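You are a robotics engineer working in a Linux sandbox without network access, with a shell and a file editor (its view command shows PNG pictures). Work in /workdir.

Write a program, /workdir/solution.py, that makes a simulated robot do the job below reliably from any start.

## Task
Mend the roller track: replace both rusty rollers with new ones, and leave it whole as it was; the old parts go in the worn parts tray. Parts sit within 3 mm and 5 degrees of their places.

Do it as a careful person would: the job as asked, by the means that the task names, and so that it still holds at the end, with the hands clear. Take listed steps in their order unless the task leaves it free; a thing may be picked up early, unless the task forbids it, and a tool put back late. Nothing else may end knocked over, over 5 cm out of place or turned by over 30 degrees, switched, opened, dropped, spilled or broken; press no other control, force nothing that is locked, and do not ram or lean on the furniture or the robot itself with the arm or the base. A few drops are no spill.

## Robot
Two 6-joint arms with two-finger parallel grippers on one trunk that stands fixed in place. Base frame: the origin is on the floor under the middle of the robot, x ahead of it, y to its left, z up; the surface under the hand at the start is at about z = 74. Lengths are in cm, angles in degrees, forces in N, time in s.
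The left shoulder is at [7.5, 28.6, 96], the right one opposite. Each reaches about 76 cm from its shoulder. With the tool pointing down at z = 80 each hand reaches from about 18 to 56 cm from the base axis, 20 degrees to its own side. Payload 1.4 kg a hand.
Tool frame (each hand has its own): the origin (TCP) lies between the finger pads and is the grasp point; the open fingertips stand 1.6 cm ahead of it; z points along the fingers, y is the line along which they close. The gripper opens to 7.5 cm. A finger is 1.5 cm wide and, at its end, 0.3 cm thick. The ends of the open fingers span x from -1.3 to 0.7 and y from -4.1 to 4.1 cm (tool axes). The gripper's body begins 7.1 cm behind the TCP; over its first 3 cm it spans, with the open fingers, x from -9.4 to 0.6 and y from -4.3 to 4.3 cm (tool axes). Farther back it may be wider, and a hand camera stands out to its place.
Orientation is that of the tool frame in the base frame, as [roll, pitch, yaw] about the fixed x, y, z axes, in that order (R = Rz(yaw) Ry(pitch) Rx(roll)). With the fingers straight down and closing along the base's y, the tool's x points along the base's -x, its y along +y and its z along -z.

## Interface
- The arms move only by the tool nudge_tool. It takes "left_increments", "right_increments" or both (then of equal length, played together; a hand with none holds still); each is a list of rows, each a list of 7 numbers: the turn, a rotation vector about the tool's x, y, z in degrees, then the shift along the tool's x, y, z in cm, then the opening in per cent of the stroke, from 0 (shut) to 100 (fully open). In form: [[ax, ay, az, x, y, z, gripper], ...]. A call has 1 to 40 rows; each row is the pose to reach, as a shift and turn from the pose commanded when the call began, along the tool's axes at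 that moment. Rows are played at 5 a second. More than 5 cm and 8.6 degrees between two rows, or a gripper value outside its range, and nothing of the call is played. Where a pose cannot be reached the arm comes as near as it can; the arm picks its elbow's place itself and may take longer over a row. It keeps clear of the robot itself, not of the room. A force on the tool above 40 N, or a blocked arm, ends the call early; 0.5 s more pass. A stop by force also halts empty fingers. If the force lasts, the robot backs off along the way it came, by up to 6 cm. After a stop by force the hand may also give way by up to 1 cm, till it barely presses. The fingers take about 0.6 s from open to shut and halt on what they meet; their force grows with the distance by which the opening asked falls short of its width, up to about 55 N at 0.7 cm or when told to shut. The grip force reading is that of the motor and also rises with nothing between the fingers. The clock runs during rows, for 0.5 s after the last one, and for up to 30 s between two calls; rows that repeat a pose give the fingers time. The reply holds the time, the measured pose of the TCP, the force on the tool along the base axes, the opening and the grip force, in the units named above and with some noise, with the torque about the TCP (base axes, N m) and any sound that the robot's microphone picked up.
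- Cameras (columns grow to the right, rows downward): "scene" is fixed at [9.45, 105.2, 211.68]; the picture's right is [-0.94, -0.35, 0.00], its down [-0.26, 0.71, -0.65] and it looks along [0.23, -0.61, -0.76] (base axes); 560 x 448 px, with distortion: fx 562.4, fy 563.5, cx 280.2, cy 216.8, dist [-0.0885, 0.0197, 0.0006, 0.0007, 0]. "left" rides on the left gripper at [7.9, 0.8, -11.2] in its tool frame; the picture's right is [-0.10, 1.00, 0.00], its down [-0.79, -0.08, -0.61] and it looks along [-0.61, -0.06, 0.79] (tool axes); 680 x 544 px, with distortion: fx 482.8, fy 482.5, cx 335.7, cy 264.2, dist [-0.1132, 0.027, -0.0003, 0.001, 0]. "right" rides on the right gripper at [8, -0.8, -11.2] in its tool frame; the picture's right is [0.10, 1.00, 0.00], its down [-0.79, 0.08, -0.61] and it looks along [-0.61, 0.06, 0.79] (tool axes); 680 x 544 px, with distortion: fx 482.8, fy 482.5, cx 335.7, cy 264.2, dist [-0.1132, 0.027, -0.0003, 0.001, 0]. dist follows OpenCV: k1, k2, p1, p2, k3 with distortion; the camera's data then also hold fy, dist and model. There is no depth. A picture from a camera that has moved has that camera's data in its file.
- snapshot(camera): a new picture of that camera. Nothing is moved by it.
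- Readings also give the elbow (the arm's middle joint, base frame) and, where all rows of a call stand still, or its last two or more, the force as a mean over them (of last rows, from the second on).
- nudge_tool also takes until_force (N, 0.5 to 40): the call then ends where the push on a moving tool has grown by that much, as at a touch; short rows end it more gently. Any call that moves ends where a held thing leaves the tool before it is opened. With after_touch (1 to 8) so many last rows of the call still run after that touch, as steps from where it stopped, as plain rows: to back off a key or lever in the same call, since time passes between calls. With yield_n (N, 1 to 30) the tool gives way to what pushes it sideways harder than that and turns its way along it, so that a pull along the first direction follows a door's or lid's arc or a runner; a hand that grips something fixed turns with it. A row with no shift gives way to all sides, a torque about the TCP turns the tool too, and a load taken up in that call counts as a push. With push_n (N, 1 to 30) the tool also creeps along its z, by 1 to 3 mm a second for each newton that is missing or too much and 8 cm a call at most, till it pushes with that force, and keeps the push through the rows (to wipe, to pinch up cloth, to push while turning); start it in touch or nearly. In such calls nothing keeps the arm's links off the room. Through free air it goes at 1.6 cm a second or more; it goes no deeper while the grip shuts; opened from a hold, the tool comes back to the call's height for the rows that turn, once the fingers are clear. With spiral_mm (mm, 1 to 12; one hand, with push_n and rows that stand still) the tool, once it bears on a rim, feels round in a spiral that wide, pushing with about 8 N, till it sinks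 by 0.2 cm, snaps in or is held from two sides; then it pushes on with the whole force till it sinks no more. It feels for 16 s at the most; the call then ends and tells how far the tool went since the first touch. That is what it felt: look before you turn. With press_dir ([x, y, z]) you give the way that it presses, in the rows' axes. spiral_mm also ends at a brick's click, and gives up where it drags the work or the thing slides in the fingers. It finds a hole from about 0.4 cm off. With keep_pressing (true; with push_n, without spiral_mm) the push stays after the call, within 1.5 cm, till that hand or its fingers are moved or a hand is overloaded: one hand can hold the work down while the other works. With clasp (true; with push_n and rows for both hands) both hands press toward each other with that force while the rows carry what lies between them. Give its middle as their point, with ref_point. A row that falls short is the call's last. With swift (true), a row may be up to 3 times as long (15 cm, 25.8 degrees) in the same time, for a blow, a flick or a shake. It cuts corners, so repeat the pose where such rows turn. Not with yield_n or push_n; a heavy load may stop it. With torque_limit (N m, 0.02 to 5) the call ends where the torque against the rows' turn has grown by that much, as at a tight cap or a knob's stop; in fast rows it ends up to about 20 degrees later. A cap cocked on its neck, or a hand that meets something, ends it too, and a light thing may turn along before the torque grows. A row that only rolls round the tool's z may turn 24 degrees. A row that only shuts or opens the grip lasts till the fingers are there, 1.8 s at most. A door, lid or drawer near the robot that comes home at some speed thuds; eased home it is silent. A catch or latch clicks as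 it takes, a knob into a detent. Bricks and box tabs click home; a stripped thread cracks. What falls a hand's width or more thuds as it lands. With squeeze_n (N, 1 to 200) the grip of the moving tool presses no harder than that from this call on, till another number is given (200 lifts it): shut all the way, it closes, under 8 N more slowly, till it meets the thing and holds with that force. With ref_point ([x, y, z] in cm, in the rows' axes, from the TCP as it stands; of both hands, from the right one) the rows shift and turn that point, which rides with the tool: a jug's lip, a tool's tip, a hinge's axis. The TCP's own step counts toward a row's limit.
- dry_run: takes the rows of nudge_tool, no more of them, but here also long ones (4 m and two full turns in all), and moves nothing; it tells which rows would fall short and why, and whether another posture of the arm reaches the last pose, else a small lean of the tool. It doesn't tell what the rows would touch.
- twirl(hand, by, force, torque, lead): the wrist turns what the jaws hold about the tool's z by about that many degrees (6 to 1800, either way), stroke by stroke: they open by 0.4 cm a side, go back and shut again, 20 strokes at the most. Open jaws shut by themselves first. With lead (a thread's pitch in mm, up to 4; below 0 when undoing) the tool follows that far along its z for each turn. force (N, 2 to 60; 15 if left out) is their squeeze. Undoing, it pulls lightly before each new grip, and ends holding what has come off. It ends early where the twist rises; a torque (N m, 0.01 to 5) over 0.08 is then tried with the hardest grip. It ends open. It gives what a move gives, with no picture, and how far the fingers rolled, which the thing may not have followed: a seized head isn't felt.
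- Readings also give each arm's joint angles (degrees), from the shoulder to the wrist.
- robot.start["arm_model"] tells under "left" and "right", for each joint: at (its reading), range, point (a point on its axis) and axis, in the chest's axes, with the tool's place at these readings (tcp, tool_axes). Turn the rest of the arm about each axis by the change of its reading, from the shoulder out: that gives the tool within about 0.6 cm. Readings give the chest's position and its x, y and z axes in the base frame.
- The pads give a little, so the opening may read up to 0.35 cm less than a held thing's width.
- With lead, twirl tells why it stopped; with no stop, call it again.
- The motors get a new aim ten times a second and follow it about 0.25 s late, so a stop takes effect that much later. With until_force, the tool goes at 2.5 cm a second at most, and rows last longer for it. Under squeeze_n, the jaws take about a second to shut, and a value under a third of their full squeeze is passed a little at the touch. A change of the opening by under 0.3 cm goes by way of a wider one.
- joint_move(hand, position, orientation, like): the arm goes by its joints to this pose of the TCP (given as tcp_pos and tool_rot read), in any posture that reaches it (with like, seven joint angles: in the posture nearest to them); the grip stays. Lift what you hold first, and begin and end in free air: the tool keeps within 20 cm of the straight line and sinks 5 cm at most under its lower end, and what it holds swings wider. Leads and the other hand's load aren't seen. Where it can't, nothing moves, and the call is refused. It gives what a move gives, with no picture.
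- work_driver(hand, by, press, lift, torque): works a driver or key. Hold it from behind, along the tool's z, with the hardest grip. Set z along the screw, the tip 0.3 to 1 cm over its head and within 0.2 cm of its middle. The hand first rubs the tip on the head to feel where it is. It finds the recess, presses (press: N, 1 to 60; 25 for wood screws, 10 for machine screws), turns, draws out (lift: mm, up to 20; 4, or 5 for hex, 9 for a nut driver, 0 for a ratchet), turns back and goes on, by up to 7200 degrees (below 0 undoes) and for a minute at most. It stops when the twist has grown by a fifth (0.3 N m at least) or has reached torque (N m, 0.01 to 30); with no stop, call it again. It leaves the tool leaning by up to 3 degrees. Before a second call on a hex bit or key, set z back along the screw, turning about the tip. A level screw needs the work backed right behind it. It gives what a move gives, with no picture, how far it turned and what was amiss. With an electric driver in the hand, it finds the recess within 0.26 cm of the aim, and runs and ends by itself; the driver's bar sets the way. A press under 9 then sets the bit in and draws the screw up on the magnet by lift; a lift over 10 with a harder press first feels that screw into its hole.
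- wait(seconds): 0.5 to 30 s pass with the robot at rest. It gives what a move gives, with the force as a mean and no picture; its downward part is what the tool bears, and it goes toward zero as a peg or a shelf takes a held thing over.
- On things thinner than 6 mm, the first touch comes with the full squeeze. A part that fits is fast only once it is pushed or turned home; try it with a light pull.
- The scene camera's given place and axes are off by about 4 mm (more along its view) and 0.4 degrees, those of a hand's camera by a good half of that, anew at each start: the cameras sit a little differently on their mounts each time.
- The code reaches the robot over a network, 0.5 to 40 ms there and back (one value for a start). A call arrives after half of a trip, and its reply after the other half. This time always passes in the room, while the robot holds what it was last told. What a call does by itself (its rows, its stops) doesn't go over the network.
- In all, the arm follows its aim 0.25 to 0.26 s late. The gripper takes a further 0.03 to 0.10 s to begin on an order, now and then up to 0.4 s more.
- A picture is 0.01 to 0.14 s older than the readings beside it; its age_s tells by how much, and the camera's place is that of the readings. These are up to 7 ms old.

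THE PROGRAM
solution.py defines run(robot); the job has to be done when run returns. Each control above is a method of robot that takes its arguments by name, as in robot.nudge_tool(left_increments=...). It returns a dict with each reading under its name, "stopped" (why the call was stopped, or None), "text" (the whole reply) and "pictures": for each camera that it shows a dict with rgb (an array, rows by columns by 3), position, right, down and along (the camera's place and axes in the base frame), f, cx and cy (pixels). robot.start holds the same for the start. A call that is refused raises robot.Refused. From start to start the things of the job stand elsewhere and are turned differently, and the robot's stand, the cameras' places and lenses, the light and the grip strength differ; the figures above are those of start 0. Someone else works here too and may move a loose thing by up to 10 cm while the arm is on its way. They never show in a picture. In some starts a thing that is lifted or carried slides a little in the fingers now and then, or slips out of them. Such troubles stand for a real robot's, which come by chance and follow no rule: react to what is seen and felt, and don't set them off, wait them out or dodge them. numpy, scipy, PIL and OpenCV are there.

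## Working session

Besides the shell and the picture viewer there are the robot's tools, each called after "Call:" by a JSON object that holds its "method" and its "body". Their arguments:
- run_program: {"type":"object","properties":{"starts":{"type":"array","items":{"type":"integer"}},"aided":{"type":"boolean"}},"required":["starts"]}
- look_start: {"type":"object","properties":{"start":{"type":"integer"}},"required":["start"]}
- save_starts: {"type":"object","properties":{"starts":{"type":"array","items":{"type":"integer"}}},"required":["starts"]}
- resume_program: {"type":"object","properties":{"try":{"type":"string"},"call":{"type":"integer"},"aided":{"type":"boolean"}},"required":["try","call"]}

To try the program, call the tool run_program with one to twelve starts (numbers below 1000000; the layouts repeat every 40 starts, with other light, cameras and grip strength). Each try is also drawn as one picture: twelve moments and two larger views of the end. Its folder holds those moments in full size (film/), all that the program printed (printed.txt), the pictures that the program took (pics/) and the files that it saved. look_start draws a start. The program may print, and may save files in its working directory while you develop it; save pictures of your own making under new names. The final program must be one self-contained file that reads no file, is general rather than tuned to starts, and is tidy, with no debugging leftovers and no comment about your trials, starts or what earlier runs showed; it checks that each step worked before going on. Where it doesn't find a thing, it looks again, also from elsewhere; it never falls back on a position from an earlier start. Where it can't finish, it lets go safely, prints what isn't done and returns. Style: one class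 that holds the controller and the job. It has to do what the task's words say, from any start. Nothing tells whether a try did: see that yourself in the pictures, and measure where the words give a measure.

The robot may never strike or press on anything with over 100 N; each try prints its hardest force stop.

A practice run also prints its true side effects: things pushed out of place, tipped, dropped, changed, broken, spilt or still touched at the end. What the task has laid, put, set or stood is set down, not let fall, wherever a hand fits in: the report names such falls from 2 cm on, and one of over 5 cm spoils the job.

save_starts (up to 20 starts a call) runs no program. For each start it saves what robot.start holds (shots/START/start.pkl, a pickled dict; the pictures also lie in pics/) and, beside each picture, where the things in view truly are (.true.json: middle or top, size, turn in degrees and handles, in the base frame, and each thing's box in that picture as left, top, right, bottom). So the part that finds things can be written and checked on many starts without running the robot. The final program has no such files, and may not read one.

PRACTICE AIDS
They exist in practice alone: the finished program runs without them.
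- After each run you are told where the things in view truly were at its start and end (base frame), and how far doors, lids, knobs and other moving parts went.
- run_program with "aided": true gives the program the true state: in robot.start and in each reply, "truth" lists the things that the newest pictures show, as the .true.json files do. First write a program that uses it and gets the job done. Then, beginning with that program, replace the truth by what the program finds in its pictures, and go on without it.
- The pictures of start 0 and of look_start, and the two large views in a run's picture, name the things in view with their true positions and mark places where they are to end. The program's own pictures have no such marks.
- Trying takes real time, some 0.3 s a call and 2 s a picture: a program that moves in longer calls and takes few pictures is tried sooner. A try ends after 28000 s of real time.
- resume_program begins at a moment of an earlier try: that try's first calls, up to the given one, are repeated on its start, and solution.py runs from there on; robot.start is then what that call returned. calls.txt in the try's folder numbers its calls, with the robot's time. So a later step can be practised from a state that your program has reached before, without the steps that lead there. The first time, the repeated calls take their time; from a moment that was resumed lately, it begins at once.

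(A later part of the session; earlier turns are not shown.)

Call:
{"method": "run_program", "body": {"starts": [3002,3005,3011,3014,3019,3022,3027,3030,3033,3039]}}

```text
start 3002: the program ran to its end; ended at 272 s after 136 calls; force stops 0; side effects: none; picture: runs/026_start3002/film.png
truly, at the start (base frame, cm): track frame middle [34.0, -6.5, 77.0], turned -93.0 degrees; track roller middle [34.5, 6.6, 77.8], turned -93.0 degrees; track roller middle [28.5, 23.4, 76.8], turned 22.0 degrees; track roller middle [34.0, -6.5, 77.8], turned -93.0 degrees; track roller middle [34.6, 25.9, 76.8], turned 22.0 degrees; track roller middle [33.4, -19.7, 77.8], turned -93.0 degrees; guide rail middle [25.1, -6.2, 79.8], turned -93.0 degrees; guide rail middle [42.8, -6.9, 79.8], turned -93.0 degrees; rusty roller middle [34.3, 0.0, 77.8], turned -93.0 degrees; rusty roller middle [33.7, -13.1, 77.8], turned -93.0 degrees; worn parts tray top [39.7, -40.0, 74.4], turned -102.0 degrees; roller rest middle [37.7, 27.1, 75.6], turned 22.0 degrees; worn parts tray middle [39.7, -40.0, 76.0], turned -102.0 degrees; leaflet middle [71.0, -2.8, 87.3], turned -107.0 degrees
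truly, at the end (base frame, cm): track frame middle [34.0, -6.5, 77.0], turned -93.0 degrees; track roller middle [34.5, 6.7, 77.8], turned -93.0 degrees; track roller middle [34.4, 0.1, 77.8], turned 87.0 degrees; track roller middle [34.0, -6.5, 77.8], turned -93.0 degrees; track roller middle [33.8, -13.1, 77.8], turned 87.0 degrees; track roller middle [33.4, -19.7, 77.8], turned -93.0 degrees; guide rail middle [25.1, -6.2, 79.8], turned -92.0 degrees; guide rail middle [42.8, -6.9, 79.8], turned -93.0 degrees; rusty roller middle [37.6, -43.6, 76.4], turned -101.0 degrees; rusty roller middle [39.7, -36.8, 76.4], turned -102.0 degrees; worn parts tray top [39.7, -40.0, 74.4], turned -102.0 degrees; worn parts tray middle [39.7, -40.0, 76.0], turned -102.0 degrees; roller rest middle [37.4, 27.0, 75.6], turned 22.0 degrees
The track is mended; the rusty rollers are in the tray.

start 3005: the program ran to its end; ended at 302 s after 141 calls; force stops 0; side effects: none; picture: runs/026_start3005/film.png
truly, at the start (base frame, cm): track frame middle [41.8, -3.4, 77.0], turned -77.0 degrees; track roller middle [39.0, 9.4, 77.8], turned -77.0 degrees; track roller middle [31.9, 27.2, 76.8], turned 12.0 degrees; track roller middle [41.8, -3.4, 77.8], turned -77.0 degrees; track roller middle [38.4, 28.5, 76.8], turned 12.0 degrees; track roller middle [44.7, -16.3, 77.8], turned -77.0 degrees; guide rail middle [33.2, -5.4, 79.8], turned -77.0 degrees; guide rail middle [50.5, -1.5, 79.8], turned -77.0 degrees; rusty roller middle [40.4, 3.0, 77.8], turned -77.0 degrees; rusty roller middle [43.3, -9.9, 77.8], turned -77.0 degrees; worn parts tray top [39.4, -34.9, 74.4], turned -81.0 degrees; roller rest middle [41.7, 29.2, 75.6], turned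 12.0 degrees; worn parts tray middle [39.4, -34.9, 76.0], turned -81.0 degrees
truly, at the end (base frame, cm): track frame middle [41.8, -3.4, 77.0], turned -77.0 degrees; track roller middle [39.0, 9.5, 77.8], turned -77.0 degrees; track roller middle [40.5, 3.0, 77.8], turned 103.0 degrees; track roller middle [41.8, -3.4, 77.8], turned -77.0 degrees; track roller middle [43.4, -9.8, 77.8], turned 103.0 degrees; track roller middle [44.7, -16.3, 77.8], turned -77.0 degrees; guide rail middle [33.2, -5.4, 79.8], turned -77.0 degrees; guide rail middle [50.5, -1.5, 79.8], turned -77.0 degrees; rusty roller middle [39.5, -38.6, 76.4], turned -82.0 degrees; rusty roller middle [38.3, -31.5, 76.4], turned -81.0 degrees; worn parts tray top [39.4, -34.9, 74.4], turned -81.0 degrees; worn parts tray middle [39.4, -34.9, 76.0], turned -81.0 degrees; roller rest middle [41.2, 29.1, 75.6], turned 12.0 degrees
Trouble: the part is not where it was
The track is mended; the rusty rollers are in the tray.

start 3011: the program ran to its end; ended at 277 s after 140 calls; force stops 0; side effects: none; picture: runs/026_start3011/film.png
truly, at the start (base frame, cm): track frame middle [43.2, -12.9, 77.0], turned -71.0 degrees; track roller middle [38.8, -0.4, 77.8], turned -71.0 degrees; track roller middle [29.8, 18.3, 76.8], turned 0.0 degrees; track roller middle [43.2, -12.9, 77.8], turned -71.0 degrees; track roller middle [36.4, 18.3, 76.8], turned 0.0 degrees; track roller middle [47.5, -25.4, 77.8], turned -71.0 degrees; guide rail middle [34.8, -15.8, 79.8], turned -71.0 degrees; guide rail middle [51.5, -10.0, 79.8], turned -71.0 degrees; rusty roller middle [41.0, -6.7, 77.8], turned -71.0 degrees; rusty roller middle [45.3, -19.1, 77.8], turned -71.0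 degrees; worn parts tray top [36.4, -46.7, 74.4], turned -108.0 degrees; roller rest middle [39.8, 18.3, 75.6], turned 0.0 degrees; worn parts tray middle [36.4, -46.7, 76.0], turned -108.0 degrees
truly, at the end (base frame, cm): track frame middle [43.2, -12.9, 77.0], turned -71.0 degrees; track roller middle [38.8, -0.5, 77.8], turned -71.0 degrees; track roller middle [40.9, -6.7, 77.8], turned -71.0 degrees; track roller middle [43.1, -12.9, 77.8], turned -71.0 degrees; track roller middle [45.2, -19.1, 77.8], turned -71.0 degrees; track roller middle [47.5, -25.4, 77.8], turned -71.0 degrees; guide rail middle [34.8, -15.8, 79.8], turned -71.0 degrees; guide rail middle [51.5, -10.0, 79.8], turned -71.0 degrees; rusty roller middle [35.0, -50.2, 76.4], turned -108.0 degrees; rusty roller middle [37.5, -43.7, 76.4], turned -108.0 degrees; worn parts tray top [36.5, -46.7, 74.4], turned -108.0 degrees; worn parts tray middle [36.5, -46.7, 76.0], turned -108.0 degrees; roller rest middle [39.4, 18.0, 75.6], turned 1.0 degrees
The track is mended; the rusty rollers are in the tray.

start 3014: the program ran to its end; ended at 318 s after 165 calls; force stops 0; side effects: none; picture: runs/026_start3014/film.png
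truly, at the start (base frame, cm): track frame middle [50.5, -3.5, 77.0], turned -93.0 degrees; track roller middle [51.2, 9.7, 77.8], turned -93.0 degrees; track roller middle [44.4, 37.1, 76.8], turned -15.0 degrees; track roller middle [50.5, -3.5, 77.8], turned -93.0 degrees; track roller middle [50.7, 35.3, 76.8], turned -15.0 degrees; track roller middle [49.9, -16.7, 77.8], turned -93.0 degrees; guide rail middle [41.7, -3.1, 79.8], turned -93.0 degrees; guide rail middle [59.4, -3.9, 79.8], turned -93.0 degrees; rusty roller middle [50.8, 3.1, 77.8], turned -93.0 degrees; rusty roller middle [50.2, -10.1, 77.8], turned -93.0 degrees; worn parts tray top [49.0, -39.0, 74.4], turned -99.0 degrees; roller rest middle [54.0, 34.5, 75.6], turned -15.0 degrees; worn parts tray middle [49.0, -39.0, 76.0], turned -99.0 degrees
truly, at the end (base frame, cm): track frame middle [50.5, -3.5, 77.0], turned -93.0 degrees; track roller middle [51.1, 9.6, 77.8], turned -93.0 degrees; track roller middle [50.9, 3.1, 77.8], turned -92.0 degrees; track roller middle [50.5, -3.6, 77.8], turned -93.0 degrees; track roller middle [50.3, -10.1, 77.8], turned -92.0 degrees; track roller middle [49.9, -16.7, 77.8], turned -93.0 degrees; guide rail middle [41.7, -3.1, 79.8], turned -92.0 degrees; guide rail middle [59.4, -3.9, 79.8], turned -93.0 degrees; rusty roller middle [47.7, -42.7, 76.4], turned -99.0 degrees; rusty roller middle [48.5, -35.8, 76.4], turned -99.0 degrees; worn parts tray top [49.0, -39.0, 74.4], turned -99.0 degrees; worn parts tray middle [49.0, -39.0, 76.0], turned -99.0 degrees; roller rest middle [53.5, 34.5, 75.6], turned -15.0 degrees
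The track is mended; the rusty rollers are in the tray.

start 3019: the program ran to its end; ended at 364 s after 171 calls; force stops 0; side effects: none; picture: runs/026_start3019/film.png
truly, at the start (base frame, cm): track frame middle [50.1, -8.8, 77.0], turned -79.0 degrees; track roller middle [47.6, 4.2, 77.8], turned -79.0 degrees; track roller middle [38.1, 24.5, 76.8], turned -7.0 degrees; track roller middle [50.1, -8.8, 77.8], turned -79.0 degrees; track roller middle [44.7, 23.7, 76.8], turned -7.0 degrees; track roller middle [52.5, -21.8, 77.8], turned -79.0 degrees; guide rail middle [41.4, -10.4, 79.8], turned -79.0 degrees; guide rail middle [58.8, -7.2, 79.8], turned -79.0 degrees; rusty roller middle [48.9, -2.3, 77.8], turned -79.0 degrees; rusty roller middle [51.3, -15.3, 77.8], turned -79.0 degrees; worn parts tray top [50.7, -39.3, 74.4], turned -98.0 degrees; roller rest middle [48.0, 23.3, 75.6], turned -7.0 degrees; worn parts tray middle [50.7, -39.3, 76.0], turned -98.0 degrees
truly, at the end (base frame, cm): track frame middle [50.1, -8.8, 77.0], turned -79.0 degrees; track roller middle [47.7, 4.1, 77.8], turned -79.0 degrees; track roller middle [48.9, -2.3, 77.8], turned 101.0 degrees; track roller middle [50.1, -8.8, 77.8], turned -79.0 degrees; track roller middle [51.3, -15.3, 77.8], turned -79.0 degrees; track roller middle [52.5, -21.8, 77.8], turned -79.0 degrees; guide rail middle [41.4, -10.4, 79.8], turned -80.0 degrees; guide rail middle [58.8, -7.2, 79.8], turned -79.0 degrees; rusty roller middle [49.5, -43.5, 76.4], turned -99.0 degrees; rusty roller middle [50.7, -36.6, 76.4], turned -99.0 degrees; worn parts tray top [50.7, -39.3, 74.4], turned -98.0 degrees; worn parts tray middle [50.7, -39.3, 76.0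], turned -98.0 degrees; roller rest middle [48.6, 23.2, 75.6], turned -6.0 degrees
Trouble: the right hand cannot reach there
The track is mended; the rusty rollers are in the tray.

start 3022: the program ran to its end; ended at 369 s after 183 calls; force stops 0; side effects: none; picture: runs/026_start3022/film.png
truly, at the start (base frame, cm): track frame middle [51.3, -17.4, 77.0], turned -76.0 degrees; track roller middle [48.2, -4.6, 77.8], turned -76.0 degrees; track roller middle [44.1, 15.6, 76.8], turned 29.0 degrees; track roller middle [51.3, -17.4, 77.8], turned -76.0 degrees; track roller middle [49.9, 18.8, 76.8], turned 29.0 degrees; track roller middle [54.4, -30.2, 77.8], turned -76.0 degrees; guide rail middle [42.7, -19.5, 79.8], turned -76.0 degrees; guide rail middle [59.9, -15.3, 79.8], turned -76.0 degrees; rusty roller middle [49.8, -11.0, 77.8], turned -76.0 degrees; rusty roller middle [52.9, -23.8, 77.8], turned -76.0 degrees; worn parts tray top [61.1, -49.7, 74.4], turned -99.0 degrees; worn parts tray middle [61.1, -49.7, 76.0], turned -99.0 degrees; roller rest middle [52.9, 20.5, 75.6], turned 29.0 degrees
truly, at the end (base frame, cm): track frame middle [51.3, -17.4, 77.0], turned -76.0 degrees; track roller middle [48.2, -4.6, 77.8], turned -76.0 degrees; track roller middle [49.9, -11.0, 77.8], turned -76.0 degrees; track roller middle [51.3, -17.5, 77.8], turned -76.0 degrees; track roller middle [53.0, -23.8, 77.8], turned -76.0 degrees; track roller middle [54.4, -30.3, 77.8], turned -76.0 degrees; guide rail middle [42.7, -19.5, 79.8], turned -76.0 degrees; guide rail middle [59.9, -15.3, 79.8], turned -76.0 degrees; rusty roller middle [60.1, -53.5, 76.4], turned -99.0 degrees; rusty roller middle [60.7, -46.6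, 76.4], turned -99.0 degrees; worn parts tray top [61.1, -49.7, 74.4], turned -99.0 degrees; roller rest middle [52.5, 20.7, 75.6], turned 30.0 degrees; worn parts tray middle [61.1, -49.7, 76.0], turned -99.0 degrees
Trouble: the part is not where it was
The track is mended; the rusty rollers are in the tray.

start 3027: the program ran to its end; ended at 320 s after 165 calls; force stops 0; side effects: none; picture: runs/026_start3027/film.png
truly, at the start (base frame, cm): track frame middle [46.0, -13.0, 77.0], turned -54.0 degrees; track roller middle [38.2, -2.3, 77.8], turned -54.0 degrees; track roller middle [33.5, 20.1, 76.8], turned -2.0 degrees; track roller middle [46.0, -13.0, 77.8], turned -54.0 degrees; track roller middle [40.1, 19.8, 76.8], turned -2.0 degrees; track roller middle [53.7, -23.7, 77.8], turned -54.0 degrees; guide rail middle [38.8, -18.2, 79.8], turned -54.0 degrees; guide rail middle [53.1, -7.9, 79.8], turned -54.0 degrees; rusty roller middle [42.1, -7.7, 77.8], turned -54.0 degrees; rusty roller middle [49.8, -18.4, 77.8], turned -54.0 degrees; worn parts tray top [48.1, -44.8, 74.4], turned -85.0 degrees; roller rest middle [43.5, 19.7, 75.6], turned -2.0 degrees; worn parts tray middle [48.1, -44.8, 76.0], turned -85.0 degrees
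truly, at the end (base frame, cm): track frame middle [46.0, -13.0, 77.0], turned -54.0 degrees; track roller middle [38.3, -2.4, 77.8], turned -54.0 degrees; track roller middle [49.9, -18.3, 77.8], turned -54.0 degrees; track roller middle [46.0, -13.1, 77.8], turned -54.0 degrees; track roller middle [42.1, -7.6, 77.8], turned -54.0 degrees; track roller middle [53.7, -23.8, 77.8], turned -54.0 degrees; guide rail middle [38.8, -18.2, 79.8], turned -54.0 degrees; guide rail middle [53.1, -7.9, 79.8], turned -54.0 degrees; rusty roller middle [47.9, -48.8, 76.4], turned -84.0 degrees; rusty roller middle [47.2, -41.7, 76.4], turned -83.0 degrees; worn parts tray top [48.1, -44.8, 74.4], turned -85.0 degrees; worn parts tray middle [48.1, -44.8, 76.0], turned -85.0 degrees; roller rest middle [42.9, 19.6, 75.6], turned -2.0 degrees
The track is mended; the rusty rollers are in the tray.

start 3030: the program ran to its end; ended at 299 s after 148 calls; force stops 0; side effects: none; picture: runs/026_start3030/film.png
truly, at the start (base frame, cm): track frame middle [35.8, -10.7, 77.0], turned -55.0 degrees; track roller middle [28.3, 0.1, 77.8], turned -55.0 degrees; track roller middle [24.1, 20.5, 76.8], turned 10.0 degrees; track roller middle [35.8, -10.7, 77.8], turned -55.0 degrees; track roller middle [30.6, 21.7, 76.8], turned 10.0 degrees; track roller middle [43.3, -21.5, 77.8], turned -55.0 degrees; guide rail middle [28.5, -15.8, 79.8], turned -55.0 degrees; guide rail middle [43.1, -5.6, 79.8], turned -55.0 degrees; rusty roller middle [32.0, -5.3, 77.8], turned -55.0 degrees; rusty roller middle [39.6, -16.1, 77.8], turned -55.0 degrees; worn parts tray top [37.6, -47.0, 74.4], turned -119.0 degrees; worn parts tray middle [37.6, -47.0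, 76.0], turned -119.0 degrees; roller rest middle [33.9, 22.3, 75.6], turned 10.0 degrees; leaflet middle [72.1, -11.8, 87.3], turned -92.0 degrees
truly, at the end (base frame, cm): track frame middle [35.8, -10.7, 77.0], turned -55.0 degrees; track roller middle [28.3, 0.1, 77.8], turned -55.0 degrees; track roller middle [32.1, -5.2, 77.8], turned 125.0 degrees; track roller middle [35.8, -10.7, 77.8], turned -55.0 degrees; track roller middle [39.6, -16.1, 77.8], turned -55.0 degrees; track roller middle [43.4, -21.6, 77.8], turned -55.0 degrees; guide rail middle [28.5, -15.8, 79.8], turned -55.0 degrees; guide rail middle [43.1, -5.6, 79.8], turned -55.0 degrees; rusty roller middle [35.3, -50.6, 76.4], turned -120.0 degrees; rusty roller middle [38.1, -44.1, 76.4], turned -117.0 degrees; worn parts tray top [37.6, -47.0, 74.4], turned -119.0 degrees; worn parts tray middle [37.6, -47.0, 76.0], turned -119.0 degrees; roller rest middle [33.6, 22.1, 75.6], turned 10.0 degrees
The track is mended; the rusty rollers are in the tray.

start 3033: the program ran to its end; ended at 316 s after 165 calls; force stops 0; side effects: none; picture: runs/026_start3033/film.png
truly, at the start (base frame, cm): track frame middle [51.3, -7.6, 77.0], turned -82.0 degrees; track roller middle [49.4, 5.4, 77.8], turned -82.0 degrees; track roller middle [41.3, 22.7, 76.8], turned -1.0 degrees; track roller middle [51.3, -7.6, 77.8], turned -82.0 degrees; track roller middle [47.9, 22.6, 76.8], turned -1.0 degrees; track roller middle [53.3, -20.7, 77.8], turned -82.0 degrees; guide rail middle [42.6, -8.9, 79.8], turned -82.0 degrees; guide rail middle [60.1, -6.3, 79.8], turned -82.0 degrees; rusty roller middle [50.4, -1.1, 77.8], turned -82.0 degrees; rusty roller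 middle [52.3, -14.1, 77.8], turned -82.0 degrees; worn parts tray top [58.7, -40.7, 74.4], turned -100.0 degrees; worn parts tray middle [58.7, -40.7, 76.0], turned -100.0 degrees; roller rest middle [51.3, 22.6, 75.6], turned -1.0 degrees
truly, at the end (base frame, cm): track frame middle [51.3, -7.6, 77.0], turned -82.0 degrees; track roller middle [49.4, 5.4, 77.8], turned -82.0 degrees; track roller middle [50.5, -1.1, 77.8], turned -82.0 degrees; track roller middle [51.3, -7.7, 77.8], turned -82.0 degrees; track roller middle [52.4, -14.1, 77.8], turned -82.0 degrees; track roller middle [53.3, -20.7, 77.8], turned -82.0 degrees; guide rail middle [42.6, -8.9, 79.8], turned -81.0 degrees; guide rail middle [60.1, -6.3, 79.8], turned -82.0 degrees; rusty roller middle [57.3, -44.9, 76.4], turned -99.0 degrees; rusty roller middle [57.9, -37.9, 76.4], turned -99.0 degrees; worn parts tray top [58.7, -40.7, 74.4], turned -100.0 degrees; roller rest middle [51.2, 22.5, 75.6], turned -1.0 degrees; worn parts tray middle [58.7, -40.7, 76.0], turned -100.0 degrees
The track is mended; the rusty rollers are in the tray.

start 3039: the program ran to its end; ended at 276 s after 139 calls; force stops 0; side effects: none; picture: runs/026_start3039/film.png
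truly, at the start (base frame, cm): track frame middle [44.3, -16.6, 77.0], turned -93.0 degrees; track roller middle [45.0, -3.4, 77.8], turned -93.0 degrees; track roller middle [37.3, 24.9, 76.8], turned 4.0 degrees; track roller middle [44.3, -16.6, 77.8], turned -93.0 degrees; track roller middle [43.9, 25.3, 76.8], turned 4.0 degrees; track roller middle [43.6, -29.8, 77.8], turned -93.0 degrees; guide rail middle [35.5, -16.1, 79.8], turned -93.0 degrees; guide rail middle [53.1, -17.1, 79.8], turned -93.0 degrees; rusty roller middle [44.7, -10.0, 77.8], turned -93.0 degrees; rusty roller middle [43.9, -23.2, 77.8], turned -93.0 degrees; worn parts tray top [36.7, -49.0, 74.4], turned -98.0 degrees; worn parts tray middle [36.7, -49.0, 76.0], turned -98.0 degrees; roller rest middle [47.3, 25.5, 75.6], turned 4.0 degrees; leaflet middle [71.9, -12.3, 87.3], turned -105.0 degrees
truly, at the end (base frame, cm): track frame middle [44.3, -16.6, 77.0], turned -93.0 degrees; track roller middle [45.0, -3.4, 77.8], turned -93.0 degrees; track roller middle [43.9, -23.2, 77.8], turned -93.0 degrees; track roller middle [44.3, -16.6, 77.8], turned -93.0 degrees; track roller middle [44.8, -10.0, 77.8], turned 87.0 degrees; track roller middle [43.6, -29.7, 77.8], turned -93.0 degrees; guide rail middle [35.5, -16.1, 79.8], turned -93.0 degrees; guide rail middle [53.1, -17.1, 79.8], turned -93.0 degrees; rusty roller middle [35.8, -52.7, 76.4], turned -99.0 degrees; rusty roller middle [36.9, -45.5, 76.4], turned -99.0 degrees; worn parts tray top [36.7, -49.0, 74.4], turned -98.0 degrees; worn parts tray middle [36.7, -49.0, 76.0], turned -98.0 degrees; roller rest middle [46.5, 25.4, 75.6], turned 4.0 degrees
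The track is mended; the rusty rollers are in the tray.
```

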